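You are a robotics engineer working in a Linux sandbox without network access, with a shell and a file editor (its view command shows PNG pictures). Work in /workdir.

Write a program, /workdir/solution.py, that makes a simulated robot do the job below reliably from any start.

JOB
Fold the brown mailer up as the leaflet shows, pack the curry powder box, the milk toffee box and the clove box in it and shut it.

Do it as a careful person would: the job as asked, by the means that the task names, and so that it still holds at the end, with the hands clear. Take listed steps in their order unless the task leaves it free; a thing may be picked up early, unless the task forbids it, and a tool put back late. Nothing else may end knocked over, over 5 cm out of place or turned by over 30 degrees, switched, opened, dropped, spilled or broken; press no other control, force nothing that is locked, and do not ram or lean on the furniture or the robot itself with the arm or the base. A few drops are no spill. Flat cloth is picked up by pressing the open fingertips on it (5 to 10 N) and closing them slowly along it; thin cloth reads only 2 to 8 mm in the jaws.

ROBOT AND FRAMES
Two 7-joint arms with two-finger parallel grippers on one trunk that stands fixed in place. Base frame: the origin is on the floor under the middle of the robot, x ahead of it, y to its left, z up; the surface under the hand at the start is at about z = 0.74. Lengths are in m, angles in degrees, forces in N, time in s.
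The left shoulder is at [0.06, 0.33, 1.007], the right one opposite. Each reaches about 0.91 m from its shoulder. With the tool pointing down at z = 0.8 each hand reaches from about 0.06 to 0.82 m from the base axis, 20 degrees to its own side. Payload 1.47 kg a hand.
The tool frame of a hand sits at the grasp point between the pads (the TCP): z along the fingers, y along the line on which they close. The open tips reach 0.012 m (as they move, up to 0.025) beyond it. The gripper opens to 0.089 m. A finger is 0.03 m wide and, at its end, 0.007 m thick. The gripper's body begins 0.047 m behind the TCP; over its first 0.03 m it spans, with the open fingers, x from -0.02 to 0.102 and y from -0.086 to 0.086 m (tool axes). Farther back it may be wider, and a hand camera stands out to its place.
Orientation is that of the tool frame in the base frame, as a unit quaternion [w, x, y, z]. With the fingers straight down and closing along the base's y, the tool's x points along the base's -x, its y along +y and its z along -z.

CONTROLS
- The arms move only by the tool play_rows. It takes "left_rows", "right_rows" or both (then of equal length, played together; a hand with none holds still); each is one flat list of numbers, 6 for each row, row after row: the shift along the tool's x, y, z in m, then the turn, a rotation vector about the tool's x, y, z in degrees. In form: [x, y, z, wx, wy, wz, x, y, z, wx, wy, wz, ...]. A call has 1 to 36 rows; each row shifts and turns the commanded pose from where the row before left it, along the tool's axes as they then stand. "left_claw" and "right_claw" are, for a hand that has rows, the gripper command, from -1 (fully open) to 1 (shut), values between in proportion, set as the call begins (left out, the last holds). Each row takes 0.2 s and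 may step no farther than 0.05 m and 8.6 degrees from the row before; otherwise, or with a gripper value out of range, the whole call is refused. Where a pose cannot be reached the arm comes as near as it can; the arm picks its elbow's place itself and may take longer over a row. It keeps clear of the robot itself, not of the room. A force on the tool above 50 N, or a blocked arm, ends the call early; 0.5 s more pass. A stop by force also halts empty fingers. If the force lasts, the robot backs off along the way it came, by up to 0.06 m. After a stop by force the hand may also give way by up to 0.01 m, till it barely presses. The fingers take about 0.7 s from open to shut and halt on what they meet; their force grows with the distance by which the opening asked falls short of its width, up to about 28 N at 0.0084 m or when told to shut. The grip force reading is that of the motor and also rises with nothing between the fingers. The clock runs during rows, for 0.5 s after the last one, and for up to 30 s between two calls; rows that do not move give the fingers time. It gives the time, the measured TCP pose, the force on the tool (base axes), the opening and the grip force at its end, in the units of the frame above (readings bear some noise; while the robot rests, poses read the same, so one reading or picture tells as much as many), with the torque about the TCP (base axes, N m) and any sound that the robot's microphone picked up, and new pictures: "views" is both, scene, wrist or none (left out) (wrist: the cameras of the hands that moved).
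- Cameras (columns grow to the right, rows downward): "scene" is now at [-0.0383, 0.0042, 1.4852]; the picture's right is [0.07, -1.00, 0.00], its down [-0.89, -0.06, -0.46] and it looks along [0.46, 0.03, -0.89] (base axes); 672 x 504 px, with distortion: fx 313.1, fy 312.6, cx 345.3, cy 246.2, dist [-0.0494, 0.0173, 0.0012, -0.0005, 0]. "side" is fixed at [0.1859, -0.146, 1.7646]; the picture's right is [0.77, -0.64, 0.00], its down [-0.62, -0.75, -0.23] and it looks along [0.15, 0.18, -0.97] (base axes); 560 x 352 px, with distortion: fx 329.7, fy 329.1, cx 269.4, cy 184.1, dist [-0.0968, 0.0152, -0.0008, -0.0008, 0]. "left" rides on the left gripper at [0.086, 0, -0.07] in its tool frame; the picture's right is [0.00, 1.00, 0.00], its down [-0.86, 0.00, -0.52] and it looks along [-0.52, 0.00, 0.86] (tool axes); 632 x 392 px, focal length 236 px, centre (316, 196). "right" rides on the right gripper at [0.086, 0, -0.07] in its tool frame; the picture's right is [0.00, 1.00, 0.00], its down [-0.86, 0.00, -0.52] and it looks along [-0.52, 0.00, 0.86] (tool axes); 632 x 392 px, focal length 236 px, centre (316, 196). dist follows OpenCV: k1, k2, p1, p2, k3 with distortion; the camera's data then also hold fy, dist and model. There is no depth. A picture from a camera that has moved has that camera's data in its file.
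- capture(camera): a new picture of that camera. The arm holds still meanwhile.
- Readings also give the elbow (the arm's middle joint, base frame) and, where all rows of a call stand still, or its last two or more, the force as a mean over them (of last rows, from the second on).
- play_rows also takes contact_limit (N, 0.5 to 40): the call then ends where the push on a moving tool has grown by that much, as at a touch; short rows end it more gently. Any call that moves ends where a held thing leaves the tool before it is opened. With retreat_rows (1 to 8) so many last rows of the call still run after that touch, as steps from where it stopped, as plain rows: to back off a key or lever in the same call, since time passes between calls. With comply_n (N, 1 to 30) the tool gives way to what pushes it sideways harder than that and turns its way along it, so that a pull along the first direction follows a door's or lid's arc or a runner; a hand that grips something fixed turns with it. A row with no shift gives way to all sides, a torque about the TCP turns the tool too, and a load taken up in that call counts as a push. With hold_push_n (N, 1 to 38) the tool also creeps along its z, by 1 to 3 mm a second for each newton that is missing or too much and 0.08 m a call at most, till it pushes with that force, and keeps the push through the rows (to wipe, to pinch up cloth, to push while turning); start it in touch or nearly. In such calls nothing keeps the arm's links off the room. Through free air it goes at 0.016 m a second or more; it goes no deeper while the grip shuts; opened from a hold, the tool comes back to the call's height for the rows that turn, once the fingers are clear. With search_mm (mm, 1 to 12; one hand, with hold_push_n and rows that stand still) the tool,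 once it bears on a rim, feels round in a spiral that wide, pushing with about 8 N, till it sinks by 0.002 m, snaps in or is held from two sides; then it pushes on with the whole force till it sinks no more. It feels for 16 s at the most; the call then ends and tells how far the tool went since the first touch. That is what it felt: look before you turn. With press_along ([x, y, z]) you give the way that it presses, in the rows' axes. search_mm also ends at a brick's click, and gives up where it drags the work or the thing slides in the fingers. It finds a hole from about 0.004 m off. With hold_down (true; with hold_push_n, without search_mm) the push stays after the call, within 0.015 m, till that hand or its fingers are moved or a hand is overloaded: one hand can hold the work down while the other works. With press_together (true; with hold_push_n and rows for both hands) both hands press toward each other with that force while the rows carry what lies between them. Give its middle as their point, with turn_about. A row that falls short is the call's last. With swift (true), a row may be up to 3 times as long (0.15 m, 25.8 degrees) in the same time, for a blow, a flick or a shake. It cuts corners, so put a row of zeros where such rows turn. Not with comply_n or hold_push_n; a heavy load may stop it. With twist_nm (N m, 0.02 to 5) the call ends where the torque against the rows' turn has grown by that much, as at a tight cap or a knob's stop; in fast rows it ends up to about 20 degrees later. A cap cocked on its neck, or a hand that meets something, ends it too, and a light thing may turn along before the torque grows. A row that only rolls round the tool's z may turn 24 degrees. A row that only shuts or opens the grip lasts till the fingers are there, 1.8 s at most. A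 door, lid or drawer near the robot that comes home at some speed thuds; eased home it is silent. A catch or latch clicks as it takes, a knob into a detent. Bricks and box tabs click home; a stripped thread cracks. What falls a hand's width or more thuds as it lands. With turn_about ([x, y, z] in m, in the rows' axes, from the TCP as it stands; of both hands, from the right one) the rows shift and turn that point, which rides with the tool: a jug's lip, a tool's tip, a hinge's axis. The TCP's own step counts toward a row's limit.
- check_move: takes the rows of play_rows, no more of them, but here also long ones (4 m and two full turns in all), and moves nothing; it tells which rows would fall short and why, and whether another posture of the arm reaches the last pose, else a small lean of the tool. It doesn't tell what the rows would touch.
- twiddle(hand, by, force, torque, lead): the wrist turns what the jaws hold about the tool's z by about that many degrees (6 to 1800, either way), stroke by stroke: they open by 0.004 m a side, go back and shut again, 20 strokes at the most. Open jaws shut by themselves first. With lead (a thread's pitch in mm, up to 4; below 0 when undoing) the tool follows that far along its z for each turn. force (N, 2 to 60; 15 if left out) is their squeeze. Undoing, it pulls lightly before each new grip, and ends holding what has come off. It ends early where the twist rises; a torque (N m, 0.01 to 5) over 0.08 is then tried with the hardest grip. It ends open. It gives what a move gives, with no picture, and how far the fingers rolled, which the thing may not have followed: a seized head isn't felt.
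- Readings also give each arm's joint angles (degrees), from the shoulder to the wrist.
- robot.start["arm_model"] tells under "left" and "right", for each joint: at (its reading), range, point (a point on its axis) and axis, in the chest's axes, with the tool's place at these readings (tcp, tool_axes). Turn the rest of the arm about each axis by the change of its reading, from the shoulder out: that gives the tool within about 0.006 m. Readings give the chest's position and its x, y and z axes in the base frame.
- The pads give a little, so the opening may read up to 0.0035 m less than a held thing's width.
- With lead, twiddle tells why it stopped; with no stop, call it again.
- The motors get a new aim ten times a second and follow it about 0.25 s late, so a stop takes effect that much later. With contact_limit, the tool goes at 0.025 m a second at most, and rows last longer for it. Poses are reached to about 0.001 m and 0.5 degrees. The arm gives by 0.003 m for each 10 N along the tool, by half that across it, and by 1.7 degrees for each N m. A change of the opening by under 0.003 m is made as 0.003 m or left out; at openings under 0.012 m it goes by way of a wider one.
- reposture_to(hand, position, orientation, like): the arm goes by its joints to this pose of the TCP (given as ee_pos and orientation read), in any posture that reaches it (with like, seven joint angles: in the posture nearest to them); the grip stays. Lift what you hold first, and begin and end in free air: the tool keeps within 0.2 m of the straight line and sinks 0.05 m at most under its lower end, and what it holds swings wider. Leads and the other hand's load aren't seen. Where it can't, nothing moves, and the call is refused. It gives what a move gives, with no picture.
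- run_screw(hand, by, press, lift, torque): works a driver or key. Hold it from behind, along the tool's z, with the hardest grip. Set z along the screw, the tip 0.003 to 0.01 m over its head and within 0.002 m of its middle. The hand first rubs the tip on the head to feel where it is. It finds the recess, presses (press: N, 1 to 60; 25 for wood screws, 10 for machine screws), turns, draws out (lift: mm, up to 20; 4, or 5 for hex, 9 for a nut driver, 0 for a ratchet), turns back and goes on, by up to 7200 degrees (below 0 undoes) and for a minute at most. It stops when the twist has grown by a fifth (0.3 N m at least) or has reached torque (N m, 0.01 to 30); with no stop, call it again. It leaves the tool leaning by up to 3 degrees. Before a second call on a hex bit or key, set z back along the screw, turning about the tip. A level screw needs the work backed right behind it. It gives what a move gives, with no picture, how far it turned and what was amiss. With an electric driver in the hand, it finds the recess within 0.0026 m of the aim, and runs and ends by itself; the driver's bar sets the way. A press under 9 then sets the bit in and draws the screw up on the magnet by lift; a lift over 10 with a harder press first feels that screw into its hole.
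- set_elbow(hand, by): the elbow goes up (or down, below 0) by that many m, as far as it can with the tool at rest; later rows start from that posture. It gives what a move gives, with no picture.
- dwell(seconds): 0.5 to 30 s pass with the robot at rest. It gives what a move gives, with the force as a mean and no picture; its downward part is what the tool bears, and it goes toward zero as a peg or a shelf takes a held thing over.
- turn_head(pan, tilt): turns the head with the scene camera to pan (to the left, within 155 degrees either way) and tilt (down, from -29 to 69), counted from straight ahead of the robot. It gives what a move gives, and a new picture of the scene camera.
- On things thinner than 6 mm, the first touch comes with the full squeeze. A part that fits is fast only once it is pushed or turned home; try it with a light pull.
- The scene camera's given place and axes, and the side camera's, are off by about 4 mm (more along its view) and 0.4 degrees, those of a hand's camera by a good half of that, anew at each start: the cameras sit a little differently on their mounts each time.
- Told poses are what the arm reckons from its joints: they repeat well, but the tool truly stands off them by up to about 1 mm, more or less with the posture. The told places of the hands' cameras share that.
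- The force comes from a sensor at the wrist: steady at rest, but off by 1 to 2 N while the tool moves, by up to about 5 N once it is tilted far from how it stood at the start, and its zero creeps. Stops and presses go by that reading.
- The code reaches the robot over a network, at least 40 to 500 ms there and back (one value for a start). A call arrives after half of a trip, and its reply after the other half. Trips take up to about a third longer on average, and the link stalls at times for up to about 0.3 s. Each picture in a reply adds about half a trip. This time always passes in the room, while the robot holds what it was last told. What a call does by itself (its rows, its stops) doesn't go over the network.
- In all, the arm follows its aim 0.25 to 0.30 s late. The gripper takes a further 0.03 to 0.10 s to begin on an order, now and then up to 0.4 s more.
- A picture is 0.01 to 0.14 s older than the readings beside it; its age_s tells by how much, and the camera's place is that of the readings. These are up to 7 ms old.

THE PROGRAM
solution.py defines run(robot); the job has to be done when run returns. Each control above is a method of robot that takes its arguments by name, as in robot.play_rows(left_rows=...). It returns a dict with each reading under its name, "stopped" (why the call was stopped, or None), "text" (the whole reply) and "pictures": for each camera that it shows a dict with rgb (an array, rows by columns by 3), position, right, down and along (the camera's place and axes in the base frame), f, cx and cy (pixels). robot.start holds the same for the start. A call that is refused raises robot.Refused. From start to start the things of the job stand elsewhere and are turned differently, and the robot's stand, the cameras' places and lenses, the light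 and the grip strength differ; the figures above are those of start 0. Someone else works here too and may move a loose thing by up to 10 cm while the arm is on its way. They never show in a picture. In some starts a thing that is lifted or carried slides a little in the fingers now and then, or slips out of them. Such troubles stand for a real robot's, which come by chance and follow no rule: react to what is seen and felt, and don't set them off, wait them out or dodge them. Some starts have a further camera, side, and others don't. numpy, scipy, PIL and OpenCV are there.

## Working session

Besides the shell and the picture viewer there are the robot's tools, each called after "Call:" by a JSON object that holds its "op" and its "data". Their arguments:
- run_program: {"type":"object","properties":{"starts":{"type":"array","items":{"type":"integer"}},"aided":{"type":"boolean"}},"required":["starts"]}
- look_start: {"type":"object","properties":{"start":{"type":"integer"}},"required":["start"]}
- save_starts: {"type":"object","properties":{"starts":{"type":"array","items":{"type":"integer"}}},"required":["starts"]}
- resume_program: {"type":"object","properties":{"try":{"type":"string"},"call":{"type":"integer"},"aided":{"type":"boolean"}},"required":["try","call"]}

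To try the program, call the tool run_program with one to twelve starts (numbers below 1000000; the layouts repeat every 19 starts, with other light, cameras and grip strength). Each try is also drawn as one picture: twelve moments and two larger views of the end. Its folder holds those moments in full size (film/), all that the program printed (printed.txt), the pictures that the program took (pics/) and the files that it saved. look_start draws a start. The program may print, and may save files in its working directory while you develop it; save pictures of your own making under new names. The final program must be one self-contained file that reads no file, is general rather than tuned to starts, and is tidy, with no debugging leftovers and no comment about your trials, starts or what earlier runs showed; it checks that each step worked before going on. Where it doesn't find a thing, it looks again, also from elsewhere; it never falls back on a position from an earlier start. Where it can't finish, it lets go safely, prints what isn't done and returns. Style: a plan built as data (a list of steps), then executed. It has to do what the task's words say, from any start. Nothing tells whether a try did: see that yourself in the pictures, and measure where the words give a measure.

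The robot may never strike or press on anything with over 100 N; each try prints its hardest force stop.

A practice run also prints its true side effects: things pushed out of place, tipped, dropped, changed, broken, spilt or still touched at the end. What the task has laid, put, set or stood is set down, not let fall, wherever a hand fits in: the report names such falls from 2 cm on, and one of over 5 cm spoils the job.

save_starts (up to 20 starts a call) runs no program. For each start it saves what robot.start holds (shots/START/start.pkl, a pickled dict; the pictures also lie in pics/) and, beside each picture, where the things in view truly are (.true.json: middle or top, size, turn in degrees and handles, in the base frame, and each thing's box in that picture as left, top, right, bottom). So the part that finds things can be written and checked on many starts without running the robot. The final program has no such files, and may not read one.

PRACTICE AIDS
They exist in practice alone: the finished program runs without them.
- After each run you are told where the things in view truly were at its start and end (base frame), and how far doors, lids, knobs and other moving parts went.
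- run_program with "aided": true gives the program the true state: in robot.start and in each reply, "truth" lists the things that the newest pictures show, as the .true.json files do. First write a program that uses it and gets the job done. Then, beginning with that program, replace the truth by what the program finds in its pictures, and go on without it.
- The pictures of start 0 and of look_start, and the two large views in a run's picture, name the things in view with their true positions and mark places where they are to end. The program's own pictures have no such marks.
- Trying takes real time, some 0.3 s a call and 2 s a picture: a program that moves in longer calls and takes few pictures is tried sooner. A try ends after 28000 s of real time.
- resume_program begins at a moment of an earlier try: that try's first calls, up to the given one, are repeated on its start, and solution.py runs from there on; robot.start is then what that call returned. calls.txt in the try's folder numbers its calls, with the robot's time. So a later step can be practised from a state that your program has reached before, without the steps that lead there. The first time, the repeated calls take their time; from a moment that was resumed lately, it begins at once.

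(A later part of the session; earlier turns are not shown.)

```bash
cd /workdir && cat src/a_geometry.py src/b_vision.py
```

```text
"""Fold a card mailer, pack three small boxes in it and shut it.

Lengths are in mm and angles in degrees. The mailer's frame lies under the middle of its floor:
u points to the lid, v to the left and z up from the table. A side is +1 (left) or -1 (right).
"""
import copy
from collections import namedtuple

import cv2
import numpy as np
from scipy import ndimage
from scipy.spatial.transform import Rotation

LEFT, RIGHT = 1, -1
SIDE_NAME = {LEFT: "left", RIGHT: "right"}


class Snag(Exception):
    """A step met something that it did not expect."""


# ---------------------------------------------------------------- geometry

def sin(angle):
    return np.sin(np.radians(angle))


def cos(angle):
    return np.cos(np.radians(angle))


def about_z(angle):
    return np.array([[cos(angle), -sin(angle), 0], [sin(angle), cos(angle), 0], [0, 0, 1]])


def wrapped(angle, period=360):
    return (angle + period / 2) % period - period / 2


class Frame:
    """Level axes on the table."""

    def __init__(self, x, y, z, yaw):
        self.origin, self.yaw, self.axes = np.array([x, y, z], float), yaw, about_z(yaw)

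    def turned(self, angle):
        return Frame(*self.origin, self.yaw + angle)

    def to_base(self, points):
        return self.origin + np.asarray(points, float) @ self.axes.T

    def from_base(self, points):
        return (np.asarray(points, float) - self.origin) @ self.axes


# A flat piece hinged on its parent at `hinge`; the outline's first axis points away from the hinge.
Panel = namedtuple("Panel", "parent hinge heading outline")


def mirrored(half):
    return half + [(a, -b) for a, b in reversed(half)]


def mailer_panels():
    panels = {
        "floor": Panel(None, (0, 0), 0, mirrored([(-56.5, 95.8), (56.5, 95.8)])),
        "front wall": Panel("floor", (-56.5, 0), 180, mirrored([(0, 92.4), (60.5, 92.4), (60.5, 10), (52, 4)])),
        "back wall": Panel("floor", (56.5, 0), 0, mirrored([(0, 92.4), (60.9, 92.4)])),
        "lid": Panel("back wall", (60.9, 0), 0, mirrored([(0, 84.4), (109.6, 84.4)])),
        "flap": Panel("lid", (109.6, 0), 0, mirrored([(0, 80), (35, 80), (45, 77), (51.5, 70), (54, 61)])),
    }
    ear = [(0, 2.5), (52, 2.5), (52, 42), (27, 56), (0, 58)]
    wing = [(0, 2), (10, 5), (20, 10), (30, 18), (40, 30), (52, 51), (52, 84), (0, 102)]
    lining = mirrored([(0, 53), (58, 50.5), (58, 40), (60.5, 38), (60.5, 21), (58, 19)])
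    for side, name in SIDE_NAME.items():
        for part, parent, sign, offset, outline in (("back ear", "back wall", side, 92.4, ear),
                                                    ("front ear", "front wall", -side, 92.4, ear),
                                                    ("wing", "lid", side, 84.4, wing)):
            panels[f"{name} {part}"] = Panel(parent, (0, sign * offset), 90 * sign,
                                             [(a, -sign * b) for a, b in outline])
        panels[f"{name} wall"] = Panel("floor", (0, side * 95.8), 90 * side, mirrored([(0, 58), (60.9, 58)]))
        panels[f"{name} ridge"] = Panel(f"{name} wall", (60.9, 0), 0, mirrored([(0, 53.5), (7, 53.5)]))
        panels[f"{name} lining"] = Panel(f"{name} ridge", (7, 0), 0, lining)
    return panels


class Body:
    """A thing of hinged panels; `state` holds its place and the angle of each fold."""

    def __init__(self, panels, thickness, z):
        self.panels, self.thickness = panels, thickness
        self.state = dict.fromkeys(panels, 0.0) | {"x": 0.0, "y": 0.0, "z": z, "yaw": 0.0}
        rim = []
        for index, panel in enumerate(panels.values()):
            corners = np.array(panel.outline, float)
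            for a, b in zip(corners, np.roll(corners, -1, 0)):
                length = np.linalg.norm(b - a)
                count = int(length / 4)
                rim += [[index, *(a + (b - a) * (k + 0.5) / count), *((b - a) / length)] for k in range(count)]
        self.rim = np.array(rim)

    def changed(self, changes):
        other = copy.copy(self)
        other.state = self.state | changes
        return other

    @property
    def place(self):
        return np.array([self.state[key] for key in ("x", "y", "yaw")])

    def moved(self, place):
        return self.changed(dict(zip(("x", "y", "yaw"), place)))

    @property
    def frame(self):
        return Frame(*(self.state[key] for key in ("x", "y", "z", "yaw")))

    def placements(self):
        """The axes and the origin of each panel's middle plane, in the base frame."""
        frame, placed = self.frame, {}
        for name, panel in self.panels.items():
            axes, origin = placed[panel.parent] if panel.parent else (
                frame.axes, frame.to_base([0, 0, self.thickness / 2]))
            c, s = cos(self.state[name]), sin(self.state[name])
            placed[name] = (axes @ about_z(panel.heading) @ [[c, 0, -s], [0, 1, 0], [s, 0, c]],
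                            origin + axes[:, :2] @ panel.hinge)
        return placed

    def corners(self):
        """The corners of both faces of each panel."""
        return {name: np.concatenate([origin + self.panels[name].outline @ axes[:, :2].T
                                      + axes[:, 2] * face * self.thickness for face in (-0.5, 0.5)])
                for name, (axes, origin) in self.placements().items()}

    def above(self, height):
        """The panels that reach higher than this."""
        return [name for name, corners in self.corners().items() if corners[:, 2].max() > self.state["z"] + height]

    def family(self, names):
        """These panels and all that hang on them."""
        members = []
        for name, panel in self.panels.items():
            if name in names or panel.parent in members:
                members.append(name)
        return members

    def rim_points(self, picks, face, ahead=0):
        """Points on the panels' edges; face is -0.5 for the underside and 0.5 for the top."""
        axes, origins = (np.array(part) for part in zip(*self.placements().values()))
        rim = self.rim[picks]
        panel = rim[:, 0].astype(int)
        local = np.column_stack([rim[:, 1:3] + ahead * rim[:, 3:], np.ones(len(rim)) * face * self.thickness])
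        return origins[panel] + np.einsum("nij,nj->ni", axes[panel], local)


# ---------------------------------------------------------------- vision

def ramp(values, low, high):
    return np.clip((values - low) / (high - low), 0, 1)


def level_grid(middle, span, cell):
    """Points a cell apart that reach span from the middle along x and y."""
    size = int(span / cell)
    return middle + cell * np.moveaxis(np.mgrid[-size:size + 1, -size:size + 1, 0:1][..., 0], 0, -1)


def sample(image, pixels, outside=0.0):
    return ndimage.map_coordinates(image, [pixels[..., 1], pixels[..., 0]], order=1, cval=outside)


class Camera:
    """What is learnt of one camera: how it sits on its mount, and the table's colour in its pictures."""

    def __init__(self):
        self.mount, self.table = np.zeros(6), None


class View:
    """One picture. Its colours are logarithms, taken relative to the table's colour."""

    def __init__(self, picture, camera, around):
        self.camera, self.lens = camera, picture
        self.place = 1000 * np.array(picture["position"], float)
        self.axes = np.array([picture[key] for key in ("right", "down", "along")], float)
        rgb = picture["rgb"].astype(np.float32)
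        self.shape = rgb.shape[:2]
        red, green, blue = np.moveaxis(np.log(cv2.GaussianBlur(rgb, (0, 0), 0.9) + 4), 2, 0)
        colours = np.array([red - blue, green - (red + blue) / 2, (red + green + blue) / 3])
        camera.table = self.table_colour(colours, around)
        self.warmth, self.green, self.light = colours - camera.table[:, None, None]
        self.balanced = cv2.GaussianBlur(rgb, (0, 0), 0.6) + 4
        self.balanced /= np.exp([camera.table[0] / 2, camera.table[1], -camera.table[0] / 2])
        self.lit = ramp(self.light, -1.35, -1.1)
        self.card = (ramp(self.warmth, 0.18, 0.36) * ramp(self.warmth, 0.95, 0.75)
                     * ramp(abs(self.green), 0.14, 0.08) * self.lit)

    def table_colour(self, colours, around):
        spots = level_grid(around + [100, 0, 0], 280, 6).reshape(-1, 3)
        found = np.array([sample(plane, self.project(spots), np.nan) for plane in colours]).T
        found = found[np.isfinite(found[:, 0])]
        colour = self.camera.table
        if colour is None:
            found = found[found[:, 2] > np.median(found[:, 2]) - 0.4]
            colour = np.percentile(found[:, :2], 20, 0)
        for width in (0.12, 0.08, 0.05):
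            alike = found[(abs(found[:, 0] - colour[0]) < width) & (found[:, 2] > np.median(found[:, 2]) - 0.4)]
            if len(alike) > 100:
                colour = np.median(alike, 0)
        if len(colour) < 3:
            raise Snag("no table is in view")
        return colour

    def project(self, points, mount=None):
        mount = self.camera.mount if mount is None else mount
        turn = Rotation.from_rotvec(mount[3:], degrees=True).as_matrix()
        local = ((points - self.place) @ self.axes.T - mount[:3]) @ turn
        depth = np.maximum(local[..., 2], 5)
        x, y = local[..., 0] / depth, local[..., 1] / depth
        if self.lens.get("dist") is not None:
            k1, k2, p1, p2, k3 = self.lens["dist"]
            r2 = np.minimum(x * x + y * y, 3)
            gain = 1 + r2 * (k1 + r2 * (k2 + r2 * k3))
            x, y = (x * gain + 2 * p1 * x * y + p2 * (r2 + 2 * x * x),
                    y * gain + 2 * p2 * x * y + p1 * (r2 + 2 * y * y))
        return np.stack([self.lens["f"] * x + self.lens["cx"],
                         self.lens.get("fy", self.lens["f"]) * y + self.lens["cy"]], -1)

    def shows(self, body):
        pixels = self.project(np.concatenate(list(body.corners().values())))
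        return np.all((pixels > 0) & (pixels < self.shape[::-1]))

    def silhouette(self, body, leave_out=()):
        mask = np.zeros(self.shape, np.float32)
        for name, corners in body.corners().items():
            if name not in leave_out:
                pixels = np.clip(self.project(corners), -4000, 4000)
                cv2.fillConvexPoly(mask, cv2.convexHull(np.round(16 * pixels).astype(np.int32)), 1, shift=4)
        return mask

    def contour(self, body, leave_out=()):
        """The rim points that bound the body in this picture: which, on which face, where, and their normals."""
        wanted = [index for index, name in enumerate(body.panels) if name not in leave_out]
        mask, every = self.silhouette(body), np.flatnonzero(np.isin(body.rim[:, 0], wanted))
        under, top = (self.project(body.rim_points(every, face)) for face in (-0.5, 0.5))
        along = self.project(body.rim_points(every, 0.5, ahead=1)) - top
        size = np.linalg.norm(along, axis=1)
        normal = np.column_stack([along[:, 1], -along[:, 0]]) / np.maximum(size, 1e-9)[:, None]
        every, under, top, size = (np.concatenate([part, part]) for part in (every, under, top, size))
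        normal = np.concatenate([normal, -normal])
        on_top = np.sum((top - under) * normal, 1) > 0
        pixels = np.where(on_top[:, None], top, under)
        keep = (size > 0.15) & np.all((pixels > 6) & (pixels < np.array(self.shape[::-1]) - 7), 1)
        for out in (2, 4):
            keep &= sample(mask, pixels + out * normal) < 0.3
        return every[keep], on_top[keep] - 0.5, pixels[keep], normal[keep]

    def edges(self, colour, contrast, pixels, normal, reach):
        """How far along each normal the colour ends, and whether it does so within reach."""
        steps = np.arange(-reach - 2.5, reach + 2.6, 0.5)
        line = pixels[:, None] + steps[:, None] * normal[:, None]
        inside, lit, level = (sample(image, line) for image in (colour, self.lit, contrast))
        fall = (level[:, :-2] - level[:, 2:])[:, 3:-3]
        ends = (inside[:, :-10] - inside[:, 10:] > 0.45) & (lit[:, 10:] > 0.5)
        ends &= (fall[:, 1:-1] >= fall[:, :-2]) & (fall[:, 1:-1] >= fall[:, 2:])
        score = ends * fall[:, 1:-1] / (1 + (steps[5:-5] / reach) ** 2)
        row, best = np.arange(len(pixels)), score.argmax(1)
        before, peak, after = (fall[row, best + k] for k in range(3))
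        fine = 0.25 * (after - before) / np.maximum(2 * peak - before - after, 1e-6)
        return steps[5:-5][best] + np.clip(fine, -0.25, 0.25), score[row, best] > 0

    def card_colour(self):
        return self.card, self.balanced[..., 0] - self.balanced[..., 2]


Fit = namedtuple("Fit", "body support doubt")


def fit(body, views, spread, colour=View.card_colour, camera=None, slack=1.2, leave_out=()):
    """Pull the body's outline on to the edges in the views.

    spread names the parts of the state that may change, and by about how much. Where a camera is
    given, its mount is fitted too. Gives the body, the share of its outline that the pictures bear
    out, and the doubt left in each part.
    """
    keys, count = list(spread), len(spread)
    scale = np.array(list(spread.values()) + ([3, 3, 3, 0.3, 0.3, 0.3] if camera else []), float)
    start = np.array([body.state[key] for key in keys] + ([0] * 6 if camera else []), float)
    values = start.copy()
    colours = [colour(view) for view in views]

    def posed(trial):
        return body.changed(dict(zip(keys, trial))), trial[count:] if camera else None

    for reach in slack * np.array([8, 5, 3.5, 2.5, 1.7, 1.7]) // 0.5 * 0.5:
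        slopes, misses, expected = [], [], 0
        current = posed(values)[0]
        for view, (inside, contrast) in zip(views, colours):
            picks, face, pixels, normal = view.contour(current, leave_out)
            if not len(picks):
                continue
            miss, found = view.edges(inside, contrast, pixels, normal, reach)
            expected += np.sum(sample(view.lit, pixels + 3 * normal) > 0.5)
            columns = []
            for nudge in 0.05 * np.eye(len(values)):
                trial, mount = posed(values + nudge)
                shift = view.project(trial.rim_points(picks, face), mount) - pixels
                columns.append(np.sum(shift * normal, 1) / 0.05)
            slopes.append(np.array(columns).T[found])
            misses.append(miss[found])
        if sum(map(len, misses)) < 12:
            return Fit(body, 0.0, dict(spread))
        slopes, misses, step = np.concatenate(slopes), np.concatenate(misses), np.zeros(len(values))
        for width in np.array([1, 0.6, 0.3, 0.3]) * reach:
            weight = 0.5 / (1 + ((misses - slopes @ step) / width) ** 2) ** 2
            sureness = slopes.T @ (weight[:, None] * slopes) + np.diag(scale ** -2)
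            step = np.linalg.solve(sureness, slopes.T @ (weight * misses) + (start - values) / scale ** 2)
        values = values + step
        if camera:
            camera.mount = values[count:]
    support = np.sum(abs(misses - slopes @ step) < slack) / max(expected, 1)
    return Fit(posed(values)[0], support, dict(zip(keys, np.sqrt(np.diag(np.linalg.inv(sureness))))))


def search(body, view, middle, span, yaws):
    """The place within span of middle where the mailer's silhouette covers card, with none around it."""
    cell, half = 4, 320
    near, wide = level_grid(middle, half, cell), level_grid(middle, half + span, cell)
    ground = sample(view.card, view.project(wide))
    tall, best = body.above(80), (-1, body)
    for yaw in yaws:
        trial = body.changed({"x": middle[0], "y": middle[1], "yaw": yaw})
        low, whole = (sample(view.silhouette(trial, names), view.project(near)) for names in (tall, ()))
        ring = cv2.dilate(low, np.ones((11, 11))) * (1 - cv2.dilate(whole, np.ones((3, 3))))
        score = cv2.matchTemplate(ground, low / max(low.sum(), 1) - ring / max(ring.sum(), 1), cv2.TM_CCORR)
        spot = np.unravel_index(score.argmax(), score.shape)
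        x, y = wide[spot][:2] + half
        if score[spot] > best[0]:
            best = (score[spot], trial.changed({"x": x, "y": y}))
    return best


# A box's size, the way its colour points (from warm to green), and how far it does where pale and where full.
Kind = namedtuple("Kind", "length width height hue pale full")
BOXES = {
    "curry powder box": Kind(85, 40, 20, 14, 0.27, 0.8),
    "milk toffee box": Kind(80, 42, 18, -44, 0.17, 0.33),
    "clove box": Kind(72, 36, 18, 70, 0.09, 0.25),
}


def box_colour(name, view, mailer):
    """The pixels of a box's colour: the full ones, and pale ones that join them outside the mailer."""
    kind = BOXES[name]
    along = view.warmth * cos(kind.hue) + view.green * sin(kind.hue)
    across = view.green * cos(kind.hue) - view.warmth * sin(kind.hue)
    alike = (abs(across) < 0.07 + 0.14 * along) & (view.light > -1.6)
    full = ndimage.binary_opening(alike & (along > kind.full), np.ones((2, 2)))
    outside = cv2.dilate(view.silhouette(mailer), np.ones((5, 5))) == 0
    return ndimage.binary_propagation(full, mask=full | alike & (along > kind.pale) & outside)


def find_box(name, view, mailer, middle, span):
    """The box of this name within span of middle (a point on what it lies on), or None."""
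    kind, cell, tinted = BOXES[name], 2, box_colour(name, view, mailer)
    labels, _ = ndimage.label(cv2.dilate(tinted.astype(np.uint8), np.ones((3, 3))))
    blobs = np.zeros(view.shape, np.float32)
    for index in np.flatnonzero(np.bincount(labels[tinted], minlength=1) > 25):
        pixels = np.argwhere(tinted & (labels == index))[:, ::-1].astype(np.int32)
        cv2.fillConvexPoly(blobs, cv2.convexHull(pixels), 1)
    blobs = cv2.GaussianBlur(blobs, (0, 0), 0.8)
    grid = level_grid(middle + [0, 0, kind.height / 2], span, cell)
    labels, count = ndimage.label(sample(blobs, view.project(grid)) > 0.5)
    outline = mirrored([(-kind.length / 2, kind.width / 2), (kind.length / 2, kind.width / 2)])
    box, best = Body({"box": Panel(None, (0, 0), 0, outline)}, kind.height, middle[2]), Fit(None, 0.5, {})
    for index in range(1, count + 1):
        (x, y), sides, yaw = cv2.minAreaRect(grid[labels == index][:, :2].astype(np.float32))
        if abs(max(sides) - kind.length - 10) < 30 and abs(min(sides) - kind.width - 10) < 30:
            guess = box.changed({"x": x, "y": y, "yaw": yaw + 90 * (sides[0] < sides[1])})
            found = fit(guess, [view], {"x": 15, "y": 15, "yaw": 20}, lambda _: (blobs, blobs), slack=2.5)
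            if view.shows(found.body):
                best = max(best, found, key=lambda trial: trial.support)
    return best.body
```

```bash
cd /workdir && cat src/c_arms.py src/d_table.py
```

```text
# ---------------------------------------------------------------- arms

EASY_JOINTS = [50, -30, -20, 122, -10, 86, -145]


def attitude(azimuth, lean_x, lean_y):
    """The tool's axes. A hand's pose is [x, y, z, azimuth, lean x, lean y].

    The azimuth is that of the camera's side of the hand, and the lean is the way in which the top
    of the hand is tipped from upright.
    """
    tipped = Rotation.from_rotvec([-lean_y, lean_x, 0], degrees=True).as_matrix()
    return tipped @ about_z(azimuth) @ np.diag([1.0, -1, -1])


def finger_reach(gap):
    """How far the fingertips stand out beyond the tool's centre at this opening."""
    return np.sqrt(55 ** 2 - (gap / 2 - 9) ** 2) - 29.4


class Slipped(Snag):
    """What the hand carried has left the fingers."""


class Hand:
    def __init__(self, arms, side):
        self.arms, self.side, self.name, self.camera = arms, side, SIDE_NAME[side], Camera()
        self.aim = np.array([0, 0, 0, -180.0 * side, 0, 0])
        self.resync()
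        self.gap = self.opening()

    def reading(self, key):
        return self.arms.reply[f"{self.name}_{key}"]

    def opening(self):
        return 1000 * self.reading("finger_gap")

    def measured(self):
        axes = Rotation.from_quat(np.roll(self.reading("orientation"), -1)).as_matrix()
        up = -axes[:, 2]
        lean = up[:2] / max(np.hypot(*up[:2]), 1e-9) * np.degrees(np.arccos(np.clip(up[2], -1, 1)))
        level = attitude(0, *lean).T @ axes
        azimuth = self.aim[3] + wrapped(np.degrees(np.arctan2(-level[1, 0], level[0, 0])) - self.aim[3])
        return np.array([*(1000 * np.array(self.reading("ee_pos"))), azimuth, *lean])

    def resync(self):
        self.aim = self.measured()

    def tip(self, frame, at=(0, 0, 0)):
        pose = self.measured()
        return frame.from_base(pose[:3] + attitude(*pose[3:]) @ np.add(at, [0, 0, finger_reach(self.opening())]))

    def force(self, frame):
        mean = self.arms.reply.get(f"{self.name}_mean force", self.reading("contact_force"))
        return np.array(mean) @ frame.axes

    def shifted(self, frame, *step):
        return self.aim + [*(frame.axes @ step), 0, 0, 0]

    def go(self, *poses, gap=None, **options):
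        """Move through the poses, or stay; True if a touch ended the move."""
        return self.arms.play({self: poses}, {} if gap is None else {self: gap}, **options)

    def push(self, force, direction, *poses, **options):
        """Keep up a push in a direction of the base frame while moving through the poses."""
        along = attitude(*self.aim[3:]).T @ direction / np.linalg.norm(direction)
        self.go(*poses, hold_push_n=force, press_along=along.tolist(), exact=False, **options)
        self.resync()

    def bear_down(self, force, rest=8):
        self.push(force, [0, 0, -1], rest=rest, hold_down=True)

    def rise(self, height):
        self.resync()
        self.go(self.aim + [0, 0, 8, 0, 0, 0], self.aim + [0, 0, height, 0, 0, 0], step=20, exact=False)
        self.resync()

    def twisted(self):
        """Whether the wrist is bent backward, which leaves the upright hand little room to turn."""
        return self.reading("joint angles")[5] < 0

    def reposture(self, pose):
        turn = np.roll(Rotation.from_matrix(attitude(*pose[3:])).as_quat(), 1)
        self.arms.call("reposture_to", hand=self.name, position=(pose[:3] / 1000).tolist(),
                       orientation=turn.tolist(), like=EASY_JOINTS)
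        self.aim = pose
        self.resync()

    def release(self, gap):
        """Stop bearing down, then open the fingers."""
        load = self.reading("contact_force")[2]
        if load > 6:
            self.go(self.aim + [0, 0, 0.27 * load, 0, 0, 0], step=3, exact=False)
        self.go(gap=gap, rest=3, exact=False)
        self.resync()


class Stance:
    """Makes the poses that put the point `at` of a hand (tool axes, from between its tips) on places in a frame."""

    def __init__(self, hand, frame, azimuth, lean=(0, 0), at=(0, 0, 0), gap=0):
        self.hand, self.frame = hand, frame
        self.usual = {"azimuth": azimuth, "lean": lean, "at": at, "gap": gap}

    def __call__(self, *place, **changes):
        azimuth, lean, at, gap = (self.usual | changes).values()
        angles = [azimuth + self.frame.yaw, *(self.frame.axes[:2, :2] @ lean)]
        centre = self.frame.to_base(place) - attitude(*angles) @ np.add(at, [0, 0, finger_reach(gap)])
        return np.array([*centre, *angles])


class Arms:
    MOST_ROWS = 36

    def __init__(self, robot):
        self.robot, self.reply, self.clicks = robot, robot.start, 0
        self.hands = {side: Hand(self, side) for side in (LEFT, RIGHT)}

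    def call(self, control, **arguments):
        self.reply = getattr(self.robot, control)(**arguments)
        self.clicks += (self.reply.get("heard") or "").count("click")

    def dwell(self, seconds):
        self.call("dwell", seconds=seconds)

    @staticmethod
    def paths(goals, step, turn, rest):
        """For each hand the poses after each row, all hands passing their goals together."""
        paths = {hand: [hand.aim] for hand in goals}
        for index in range(max(map(len, goals.values()))):
            legs = {hand: (paths[hand][-1], poses[min(index, len(poses) - 1)] if len(poses) else hand.aim)
                    for hand, poses in goals.items()}
            rows = 1
            for a, b in legs.values():
                angle = np.degrees(Rotation.from_matrix(attitude(*a[3:]).T @ attitude(*b[3:])).magnitude())
                angle = max(angle, np.linalg.norm(b[3:] - a[3:]))
                rows = max(rows, int(np.ceil(max(np.linalg.norm(b[:3] - a[:3]) / step, angle / turn) - 1e-6)))
            for hand, (a, b) in legs.items():
                paths[hand] += list(np.linspace(a, b, rows + 1)[1:])
        return {hand: path[1:] + path[-1:] * max(rest, len(path) == 1) for hand, path in paths.items()}

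    def play(self, goals, gaps=None, step=40, turn=8, rest=0, touch=None, guard=None, carrying=False,
             exact=True, **options):
        """Move the hands through their goals in rows of at most step and turn, then rest for some rows.

        The move ends at a push of `touch` newtons and gives True; a push of `guard` newtons is a snag.
        """
        for hand, poses in goals.items():
            unloaded = np.linalg.norm(hand.reading("contact_force")) < 3.5
            if len(poses) and unloaded and np.linalg.norm((hand.measured() - hand.aim)[:3]) > 1.8:
                hand.resync()
        paths = self.paths(goals, step, turn, rest)
        if touch or guard:
            options["contact_limit"] = touch or guard
        for hand, gap in (gaps or {}).items():
            hand.gap = gap
            options[f"{hand.name}_claw"] = float(np.interp(gap, [0, 17.5, 44.5, 88.9], [1, 0.6, 0, -1]))
        first, done, restarts = next(iter(paths)), 0, 0
        while done < len(paths[first]):
            for hand, path in paths.items():
                rows = []
                for pose in path[done:done + self.MOST_ROWS]:
                    axes = attitude(*hand.aim[3:])
                    rows += (axes.T @ (pose - hand.aim)[:3] / 1000).tolist()
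                    rows += Rotation.from_matrix(axes.T @ attitude(*pose[3:])).as_rotvec(degrees=True).tolist()
                    hand.aim = pose
                options[f"{hand.name}_rows"] = rows
            self.call("play_rows", **options)
            stopped = self.reply["stopped"]
            if not stopped:
                done += self.MOST_ROWS
                continue
            for hand in paths:
                hand.resync()
            if touch and "as much as" in stopped:
                return True
            if "held thing" not in stopped or restarts == 4:
                raise Snag(stopped)
            if carrying:
                raise Slipped(stopped)
            restarts += 1
            done += int(np.argmin(np.linalg.norm(paths[first][done:done + self.MOST_ROWS] - first.aim, axis=1)))
        for hand in paths:
            miss = hand.measured() - hand.aim
            if exact and (np.linalg.norm(miss[:3]) > 10 or np.linalg.norm(miss[3:]) > 6):
                hand.resync()
                raise Snag(f"the {hand.name} hand did not get where it was sent")
        return False


# ---------------------------------------------------------------- room on the table

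# A patch of the mailer's frame that must be free from this height up.
Zone = namedtuple("Zone", "u v height")
# What a piece of work needs: how far the floor's middle lies behind the table's edge, free zones, and
# places (u, v, distance) of the left hand that must lie at least that far from its shoulder.
Needs = namedtuple("Needs", "depth zones cramped")
LEFT_SHOULDER = 60 + 330j
# Where both arms work well on the mailer (x, y, yaw), and the cost that is borne rather than move it.
HANDY_PLACE, HANDY_SPAN, STAYING_WORTH = np.array([390, 170, 0]), np.array([45, 60, 10]), 15


def carried(places, points):
    """For each place (x, y, yaw) of the mailer, where its points (u, v) lie, as complex numbers."""
    return (places[:, :1] + 1j * places[:, 1:2]
            + np.exp(1j * np.radians(places[:, 2:])) * (points[:, 0] + 1j * points[:, 1]))


class Table:
    """How much room there is on the table at several heights, and where its front edge runs."""
    CELL = 5
    HEIGHTS = (3, 35, 65, 100, 150)

    def __init__(self, views, mailer, boxes):
        self.grid = level_grid(mailer.frame.origin + [100, 0, 0], 600, self.CELL)
        bare = [self.bare(view) for view in views]
        self.edge = self.front_edge(self.seen(views, bare, 0), mailer.frame.origin)
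        for view, image in zip(views, bare):
            for body, grow in [(mailer, 5)] + [(box, 13) for box in boxes]:
                image += cv2.dilate(view.silhouette(body), np.ones((grow, grow))) * (view.lit > 0.5)
        free, self.room = self.depth(self.grid) < 12, {}
        for height in self.HEIGHTS:
            free = free | self.seen(views, bare, height)
            self.room[height] = self.distances(ndimage.binary_opening(~free, np.ones((2, 2))))

    @staticmethod
    def bare(view):
        alike = (abs(cv2.blur(view.warmth, (3, 3))) < 0.08) & (abs(cv2.blur(view.green, (3, 3))) < 0.05)
        alike[int(0.87 * view.shape[0]):] = False
        return ndimage.binary_opening(alike & (view.light > -0.9), np.ones((5, 5))).astype(np.float32)

    def seen(self, views, images, height):
        """Where one of the views looks through the point at this height on to bare table."""
        return np.any([sample(image, view.project(self.grid + [0, 0, height])) > 0.9
                       for view, image in zip(views, images)], 0)

    def front_edge(self, bare, near):
        """Slope and offset of the edge's x over y."""
        bare = ndimage.binary_opening(bare, np.ones((5, 5)))
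        x, y = self.grid[bare.argmax(0), 0, 0] - self.CELL / 2, self.grid[0, :, 1]
        usable = bare.any(0) & (abs(y - near[1]) < 400)
        x, y = x[usable], y[usable]
        lines = [(slope, offset) for slope in np.arange(-0.3, 0.3, 0.01) for offset in np.unique((x - slope * y) // 3 * 3)]
        slope, offset = max(lines, key=lambda line: np.sum(abs(x - np.polyval(line, y)) < 5))
        close = abs(x - slope * y - offset) < 8
        return np.polyfit(y[close], x[close], 1)

    def depth(self, points):
        """How far the points lie behind the front edge."""
        return points[..., 0] - np.polyval(self.edge, points[..., 1])

    def distances(self, taken):
        return self.CELL * (ndimage.distance_transform_edt(~taken) - ndimage.distance_transform_edt(taken))

    def box_room(self, boxes):
        taken = np.zeros(self.grid.shape[:2], bool)
        taken[0, 0] = True
        for box in boxes:
            half = np.max(box.panels["box"].outline, 0)
            taken |= np.all(abs(box.frame.from_base(self.grid)[..., :2]) < half, -1)
        return self.distances(taken)

    def least(self, room, places, points):
        """For each place of the mailer, the least room at any of the points that go with it."""
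        spots = carried(places, points)
        cells = [np.clip(np.round((part - start) / self.CELL).astype(int), 0, size - 1)
                 for part, start, size in zip((spots.real, spots.imag), self.grid[0, 0], room.shape)]
        return room[tuple(cells)].min(1)

    def crowding(self, places, zones, box_room):
        """For each place of the mailer, a cost for zones that come near fixed things or the boxes."""
        cost = np.zeros(len(places))
        for zone in zones:
            points = np.array([(u, v) for u in np.linspace(*zone.u, int(np.ptp(zone.u) / 14) + 2)
                               for v in np.linspace(*zone.v, int(np.ptp(zone.v) / 14) + 2)])
            on_rim = np.isin(points[:, 0], zone.u) | np.isin(points[:, 1], zone.v)
            points = np.concatenate([points[on_rim], points[~on_rim][::3]])
            room = self.least(self.room[zone.height], places, points)
            cost += np.maximum(22 - room, 0) ** 2 / 4 + 10 * np.maximum(8 - room, 0) ** 2
            if zone.height == self.HEIGHTS[0]:
                room = self.least(box_room, places, points)
                cost += np.maximum(22 - room, 0) ** 2 / 8 + np.maximum(8 - room, 0) ** 2
        return cost

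    def best_place(self, now, needs, footprint, boxes):
        """The place (x, y, yaw) to which the mailer should be drawn for a piece of work, or None if it may stay."""
        box_room = self.box_room(boxes)
        steps = np.mgrid[-160:161:8, -160:161:8, -24:25:4].reshape(3, -1).T
        places = np.vstack([now, steps + [now[0], now[1], 0]])
        cost = np.sum((np.maximum(abs(places - HANDY_PLACE) - HANDY_SPAN, 0) / [5, 5, 1]) ** 2, 1)
        cost += np.sum(((places - HANDY_PLACE) / [40, 60, 4]) ** 2, 1)
        cost += np.maximum(needs.depth - self.depth(places), 0) ** 2
        cramped = np.array(needs.cramped)
        cost += np.sum(np.maximum(cramped[:, 2] - abs(carried(places, cramped) - LEFT_SHOULDER), 0) ** 2, 1)
        cost += self.crowding(places, footprint + needs.zones, box_room)
        cost[0] -= STAYING_WORTH
        best = np.argsort(cost)[:1500]
        on_way = [self.crowding(now + share * (places[best] - now), footprint, box_room) for share in (0.2, 0.4, 0.6, 0.8)]
        cost = cost[best] + np.maximum(np.max(on_way, 0) - self.crowding(places[:1], footprint, box_room), 0) / 2
        choice = best[cost.argmin()]
        return places[choice] if choice else None
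```

```bash
cd /workdir && cat src/e_job.py dev/hook.py dev/drive.py
```

```text
# ---------------------------------------------------------------- what is known of the job, and looking

WORK_AREA = np.array([400.0, 100, 740])
CARD = 2.9
HIGH = 270


class Job:
    def __init__(self, robot):
        self.robot, self.arms = robot, Arms(robot)
        self.hands = self.arms.hands
        self.left, self.right = self.hands[LEFT], self.hands[RIGHT]
        self.head, self.mailer = Camera(), Body(mailer_panels(), CARD, WORK_AREA[2])
        self.table, self.boxes, self.packed, self.lost = None, {}, [], False

    @property
    def frame(self):
        return self.mailer.frame

    def note(self, folds):
        self.mailer = self.mailer.changed(folds)

    def view(self, hand):
        return View(self.robot.capture(camera=hand.name)["pictures"][hand.name], hand.camera, self.frame.origin)

    def head_views(self):
        """Pictures from the head: as it stands, then turned to and fro."""
        yield View(self.robot.capture(camera="scene")["pictures"]["scene"], self.head, WORK_AREA)
        for pan, tilt in ((10, 60), (35, 58), (-20, 58), (10, 45)):
            yield View(self.robot.turn_head(pan=pan, tilt=tilt)["pictures"]["scene"], self.head, WORK_AREA)

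    def perch_pose(self, hand, height=200):
        """Where a hand waits and looks from: beside the tray, clear of the lid and of the other hand."""
        return Stance(hand, self.frame, -180 * hand.side - self.frame.yaw)(-20, 150 * hand.side, height)

    def aside_pose(self, hand):
        return Stance(hand, Frame(*self.frame.origin, 0), -180 * hand.side)(0, 270 * hand.side, 320)

    def perch(self, hand, *by_way_of, height=200):
        """Take a hand that is clear of the work to its perch, turning it only once it is up there."""
        goal, last = self.perch_pose(hand, height), by_way_of[-1] if by_way_of else hand.aim
        if not by_way_of and not hand.gap and np.linalg.norm(goal - last) < 8:
            return
        hand.go(*by_way_of, np.array([*goal[:2], max(goal[2], last[2]), last[3], 0, 0]), gap=0, exact=False)
        if hand.twisted():
            hand.go(np.array([*self.aside_pose(hand)[:3], *hand.aim[3:]]), exact=False)
            hand.reposture(self.aside_pose(hand))
        if np.linalg.norm(goal - hand.aim) > 3:
            hand.go(goal, exact=False)

    def let_go(self):
        """Free both hands from whatever they are at: back along the fingers, then up above everything."""
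        self.lost = True
        for hand in sorted(self.hands.values(), key=lambda each: np.linalg.norm(each.reading("contact_force"))):
            hand.resync()
            if hand.tip(self.frame)[2] < 235:
                gripping = hand.opening() > hand.gap + 0.8
                hand.release(min(hand.opening() + 16 * gripping, 88))
                back = hand.aim - [*(70 * attitude(*hand.aim[3:])[:, 2]), 0, 0, 0]
                hand.go(back, step=10, exact=False)
                hand.rise(max(HIGH - hand.tip(self.frame)[2], 8))
            self.perch(hand, height=HIGH)

    def stand_aside(self):
        self.arms.play({hand: [np.array([*hand.aim[:2], self.aside_pose(hand)[2], *hand.aim[3:]]), self.aside_pose(hand)]
                        for hand in self.hands.values()}, exact=False)

    def search(self, middle, span, yaws):
        """Find the mailer roughly, from the head."""
        best = (0.35, None)
        for view in self.head_views():
            best = max(best, search(self.mailer, view, middle, span, yaws), key=lambda trial: trial[0])
            if best[0] > 0.6:
                break
        if best[1] is None:
            raise Snag("the mailer is not to be seen")
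        self.mailer = best[1]

    def fitted(self, view, mailer, doubtful):
        unsure = mailer.above(75) + mailer.family(doubtful)
        spread = {"x": 10, "y": 10, "yaw": 4} | {name: 4 for name in mailer.above(10) if name not in unsure}
        return fit(mailer, [view], spread, leave_out=unsure)

    def locate(self, hand, doubtful=()):
        """Find the mailer exactly from where a hand is now. Gives the view, and how far off the mailer was."""
        view, before = self.view(hand), self.mailer.place
        found = self.fitted(view, self.mailer, doubtful)
        if found.support < 0.7:
            rough = search(self.mailer, view, self.frame.origin, 130, self.frame.yaw + np.arange(-40, 41, 4))[1]
            found = max(found, self.fitted(view, rough, doubtful), key=lambda trial: trial.support)
        if found.support < 0.5 or max(found.doubt["x"], found.doubt["y"]) > 1.5:
            raise Snag("the mailer does not look as it should")
        self.mailer = self.mailer.moved(found.body.place)
        return view, np.linalg.norm((self.mailer.place - before) * [1, 1, 2])

    def look(self, hand, height=200, doubtful=()):
        """Find the mailer from the hand's perch; failing that from higher up, and then from the head."""
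        failures = 0
        for _ in range(6):
            high = self.lost
            self.perch(hand, height=HIGH if high else height)
            try:
                view, off = self.locate(hand, doubtful)
                self.lost = False
                if off < 25 and (failures or not high):
                    return view
            except Snag:
                failures, self.lost = failures + 1, True
                if failures == 2:
                    self.stand_aside()
                    self.search(self.frame.origin, 220, self.frame.yaw + np.arange(-60, 61, 5))
        raise Snag("the mailer does not look as it should")

    def confirm(self, hand):
        """Find the mailer once a hand is committed to it; a jump means that the hand stands wrong."""
        view, off = self.locate(hand)
        if off > 15:
            raise Snag("the mailer has moved")
        return view

    def gauge(self, views, choices):
        """Note the choice of folds that explains the card in the views best; it takes clear signs to beat the first."""
        scores = np.zeros(len(choices))
        for view in views:
            masks = np.array([view.silhouette(self.mailer.changed(folds)) for folds in choices])
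            change = masks - masks[0]
            scores += np.sum(change * (view.card - 0.5 * view.lit) - 0.1 * abs(change), (1, 2))
        scores[0] += 25
        self.note(choices[scores.argmax()])

    def update_boxes(self, view):
        """Note where this view shows the boxes that are still to be packed, and give their names."""
        found = {}
        for name in BOXES.keys() - self.packed:
            middle = self.boxes[name].frame.origin if name in self.boxes else self.frame.origin
            found[name] = find_box(name, view, self.mailer, middle, 150 if name in self.boxes else 550)
        self.boxes |= {name: box for name, box in found.items() if box}
        return [name for name, box in found.items() if box]

    def seek_box(self, name):
        """Find a box afresh: from the right hand's perch, then from elsewhere."""
        if name in self.update_boxes(self.look(self.right)):
            return
        self.boxes.pop(name, None)
        for hand, azimuth, u, v in ((self.right, 90, 40, -230), (self.right, 0, 60, -280), (self.right, 150, -40, -330),
                                    (self.right, 0, 100, -120), (self.left, -90, 0, 170)):
            hand.go(self.perch_pose(hand, HIGH), Stance(hand, self.frame, azimuth)(u, v, HIGH), gap=88.9, exact=False)
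            seen = self.update_boxes(self.view(hand))
            self.perch(hand)
            if name in seen:
                return
        raise Snag(f"the {name} is not to be seen")


def survey(job):
    """Find the blank, feel the table's height, true up the hands' cameras on the blank and map the table."""
    job.search(WORK_AREA, 320, range(-180, 180, 5))
    job.stand_aside()
    job.look(job.left)
    probe = Stance(job.left, job.frame, -180 - job.frame.yaw)
    job.left.go(probe(20, 40, 200), probe(20, 40, 45))
    if not job.left.go(probe(20, 40, -30), step=3, touch=2):
        raise Snag("no table was felt under the blank")
    job.note({"z": job.frame.origin[2] + job.left.tip(job.frame)[2] - CARD + 0.2})
    job.left.rise(200)
    level, views = Frame(*job.frame.to_base([60, 0, 0]), 0), []
    for side, hand in job.hands.items():
        shots, across = [], 40 if side == LEFT else -110
        for azimuth, ahead, height in ((180, -60, 300), (90, 0, 250), (0, 30, 220)):
            hand.go(Stance(hand, level, -azimuth * side)(ahead, across, height), gap=88.9, rest=1, exact=False)
            shots.append(job.view(hand))
        hand.go(Stance(hand, level, -180 * side)(-60, 270 * side, 320), gap=0, exact=False)
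        found = fit(job.mailer, shots, {"x": 20, "y": 20, "yaw": 5}, camera=hand.camera)
        if found.support < 0.8:
            hand.camera.mount = np.zeros(6)
            raise Snag("the views of the blank do not agree")
        job.mailer, views = found.body, views + shots
    for view in views:
        job.update_boxes(view)
    job.table = Table(views, job.mailer, job.boxes.values())




# ---- dev hook
import pickle, sys, time
np.set_printoptions(suppress=True,linewidth=200,precision=1)
LOG=open('log.txt','w')
def log(*a): LOG.write(' '.join(map(str,a))+'\n'); LOG.flush()
SHORT={'back wall':'B','front wall':'F','lid':'Lid','tuck flap':'T'}
def short(n):
    n=n.replace('brown mailer ','')
    if n in SHORT: return SHORT[n]
    w=n.split(); return w[0][0]+{'back ear':'BE','front ear':'FE','outer wall':'O','inner wall':'I','wall top':'Top','lid wing':'W'}[' '.join(w[1:])]
def true_pose(T):
    m=T['brown mailer']; O=np.array(m['centre'][:2])*1000; yaw=m['yaw']+90
    K={'left outer wall':(0,95.8),'right outer wall':(0,-95.8),'back wall':(56.5,0),'front wall':(-56.5,0)}
    a=[(0,0)]; q=[O]
    for k,v in K.items():
        if 'brown mailer '+k in T: a.append(v); q.append(np.array(T['brown mailer '+k]['pivot'][:2])*1000)
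    a=np.array(a)@[1,1j]; q=np.array(q)@[1,1j]
    if len(a)>2:
        w=np.degrees(np.angle(np.sum((q-q.mean())*np.conj(a-a.mean())))); yaw=(yaw+w)/2
        o=np.mean(q-a*np.exp(1j*np.radians(yaw))); O=o.real,o.imag
    return np.array([*O,yaw])
xyz=lambda b:np.array([b.state[k] for k in('x','y','yaw')])
class Spy:
    def __init__(s,r,n=0): s.r=r; s.start=r.start; s.Refused=r.Refused; s.n=n; s.truth={t['name']:t for t in r.start.get('truth',[])}; s.job=None; s.track=[]
    def __getattr__(s,name):
        def call(**k):
            rep=getattr(s.r,name)(**k); s.n+=1
            if rep.get('truth'): s.truth={t['name']:t for t in rep['truth']}
            f=sys._getframe(1); who=[]
            while f and len(who)<2:
                if f.f_code.co_name not in('play','go','push','call','bear_down','rise','dwell','spied','release'): who.append(f'{f.f_code.co_name}')
                f=f.f_back
            if name in('play_rows','dwell') and s.job and k.get('seconds',1):
                A=s.job.arms; old=A.reply; A.reply=rep; fr=s.job.mailer.frame; txt=''
                for h in A.hands.values():
                    if h.name+'_rows' in k or name=='dwell' and np.linalg.norm(h.force(fr))<15 and h.tip(fr)[2]<190:
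                        e=h.measured()-h.aim; txt+=f" {h.name[0]}{h.tip(fr)} F{h.force(fr)}"
                        if h.name+'_claw' in k: txt+=f' g{h.opening():.1f}'
                        J=np.array(rep[h.name+'_joint angles'])
                        if not rep['stopped'] and 'hold_push_n' not in k and (np.linalg.norm(e[:3])>7 or np.linalg.norm(e[3:])>2.5) and name!='dwell' and sys._getframe(4).f_code.co_name not in('rise','release'): txt+=f" ERR{np.round(e).astype(int)} J{np.round(J).astype(int)}"
                        s.track.append((s.n,who[0],h.name,h.measured(),h.opening(),J,np.array(rep[h.name+'_elbow']),xyz(s.job.mailer)))
                    elif np.linalg.norm(h.force(fr))>6: txt+=f" ({h.force(fr)[2]:.0f})"
                A.reply=old; st=rep['stopped']
                log(s.n,who[0],' '.join(txt.replace('[ ','[').split()).replace('[ ','['),('TOUCH' if 'as much as' in st else 'HELD' if 'held thing' in st else 'STOP '+st[:90]) if st else '',rep.get('heard') or '')
            for c,p in (rep.get('pictures') or {}).items():
                pickle.dump(dict(p={k:v for k,v in p.items() if k!='rgb'},truth=s.truth,who=who,state=s.job.mailer.state if s.job else None),open(f'cap_{s.n:03d}_{c}.pkl','wb'))
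            return rep
        return call
    def angles(s): return ' '.join(f"{short(n)}={t['now']+0:.0f}" for n,t in sorted(s.truth.items()) if 'now' in t and 'mailer' in n and abs(t['now'])>1)
    def error(s,b): return xyz(b)-true_pose(s.truth) if 'brown mailer' in s.truth else None
import base64, zlib, traceback
RESUME=None; UNTIL=99
#RESUME_HERE
_locate=Job.locate; _fitted=Job.fitted; _best=Table.best_place; _gauge=Job.gauge; _paths=Arms.paths; _choose=choose_grasp
def print(*a): log('!!',*[str(x)[:170] for x in a], '@',SPY.n, ' '.join(f'{f.name}:{f.lineno}' for f in traceback.extract_tb(sys.exc_info()[2])[1:5]))
def fitted(self,*a):
    f=_fitted(self,*a); self.lastfit=f; return f
Job.fitted=fitted
def spied(self,hand,doubtful=()):
    try: r=_locate(self,hand,doubtful)
    finally:
        f=self.lastfit; log('   >>',self.robot.n,hand.name[0],f.body.place,'err',self.robot.error(f.body),'sup %.2f'%f.support,np.array([f.doubt[k] for k in('x','y','yaw')]),self.robot.angles())
    return r
Job.locate=spied
def gauge(self,views,choices):
    _gauge(self,views,choices); log('   GAUGE',{k:self.mailer.state[k] for k in choices[0]},self.robot.angles())
Job.gauge=gauge
def best(self,now,needs,fp,boxes):
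    g=_best(self,now,needs,fp,boxes); p=np.array([now if g is None else g]); br=self.box_room(boxes)
    log('   PLACE',now,'->',g,'crowding',self.crowding(p,fp,br),self.crowding(p,needs.zones,br),'depth',self.depth(p)); return g
Table.best_place=best
def choose_grasp(job,name):
    h=_choose(job,name); t=job.robot.truth.get(name); b=job.boxes[name]
    log('   GRASP',name,np.array(h),b.place,'err',t and np.array([*(b.place[:2]-1000*np.array(t['centre'][:2])),wrapped(b.place[2]-t['yaw'],180)])); return h
def paths(goals,*a):
    r=_paths(goals,*a)
    for h,p in r.items(): SPY.rows.append((SPY.step,SPY.n,h.name,np.array(p),max(h.gap,h.opening()),xyz(SPY.job.mailer)))
    return r
Arms.paths=staticmethod(paths)
def snapshot(job):
    t=job.table and dict(job.table.__dict__,grid=job.table.grid[[0,-1]][:,[0,-1]].mean((0,1)),room={k:np.packbits(v<0) for k,v in job.table.room.items()})
    return dict(state=job.mailer.state,table=t,boxes={k:(b.state,box_size(b)) for k,b in job.boxes.items()},packed=job.packed,head=job.head.__dict__,hands={s:(h.camera.__dict__,h.aim,h.gap) for s,h in job.hands.items()})
def restore(job,d):
    job.mailer.state=d['state']; job.packed=d['packed']; job.head.__dict__=d['head']
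    if d['table']:
        T=job.table=Table.__new__(Table); T.__dict__=d['table']; T.grid=level_grid(T.grid,600,T.CELL); n=len(T.grid)
        T.room={k:T.distances(np.unpackbits(v)[:n*n].reshape(n,n)>0) for k,v in T.room.items()}
    for k,(st,q) in d['boxes'].items():
        b=Body({"box":Panel(None,(0,0),0,mirrored([(-q[0]/2,q[1]/2),(q[0]/2,q[1]/2)]))},q[2],0); b.state=st; job.boxes[k]=b
    for s,(c,aim,gap) in d['hands'].items(): h=job.hands[s]; h.camera.__dict__=c; h.aim=aim; h.gap=gap; h.resync()
def run(robot):
    global SPY
    SPY=robot=Spy(robot); job=Job(robot); robot.job=job; robot.rows=[]; first=0
    if RESUME:
        d=pickle.loads(zlib.decompress(base64.b64decode(RESUME))); restore(job,d); first=d['step']; robot.n=d['n']
    try:
        for i,step in list(enumerate(PLAN))[first:UNTIL]:
            open(f'state_{i:02d}.z','wb').write(zlib.compress(pickle.dumps(snapshot(job)|dict(step=i,n=robot.n)))); robot.step=i
            log('==',i,step.name,'n',robot.n,'t %.0f'%job.arms.reply['t'])
            if not carry_out(job,step): log('== GAVE UP',robot.angles()); break
        else: log('== END',robot.angles())
    except Exception as e:
        log('== FAILED',traceback.format_exc()[-700:]); robot.capture(camera='scene'); log(robot.angles())
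    pickle.dump(robot.track,open('track.pkl','wb')); pickle.dump(robot.rows,open('rows.pkl','wb'))
```

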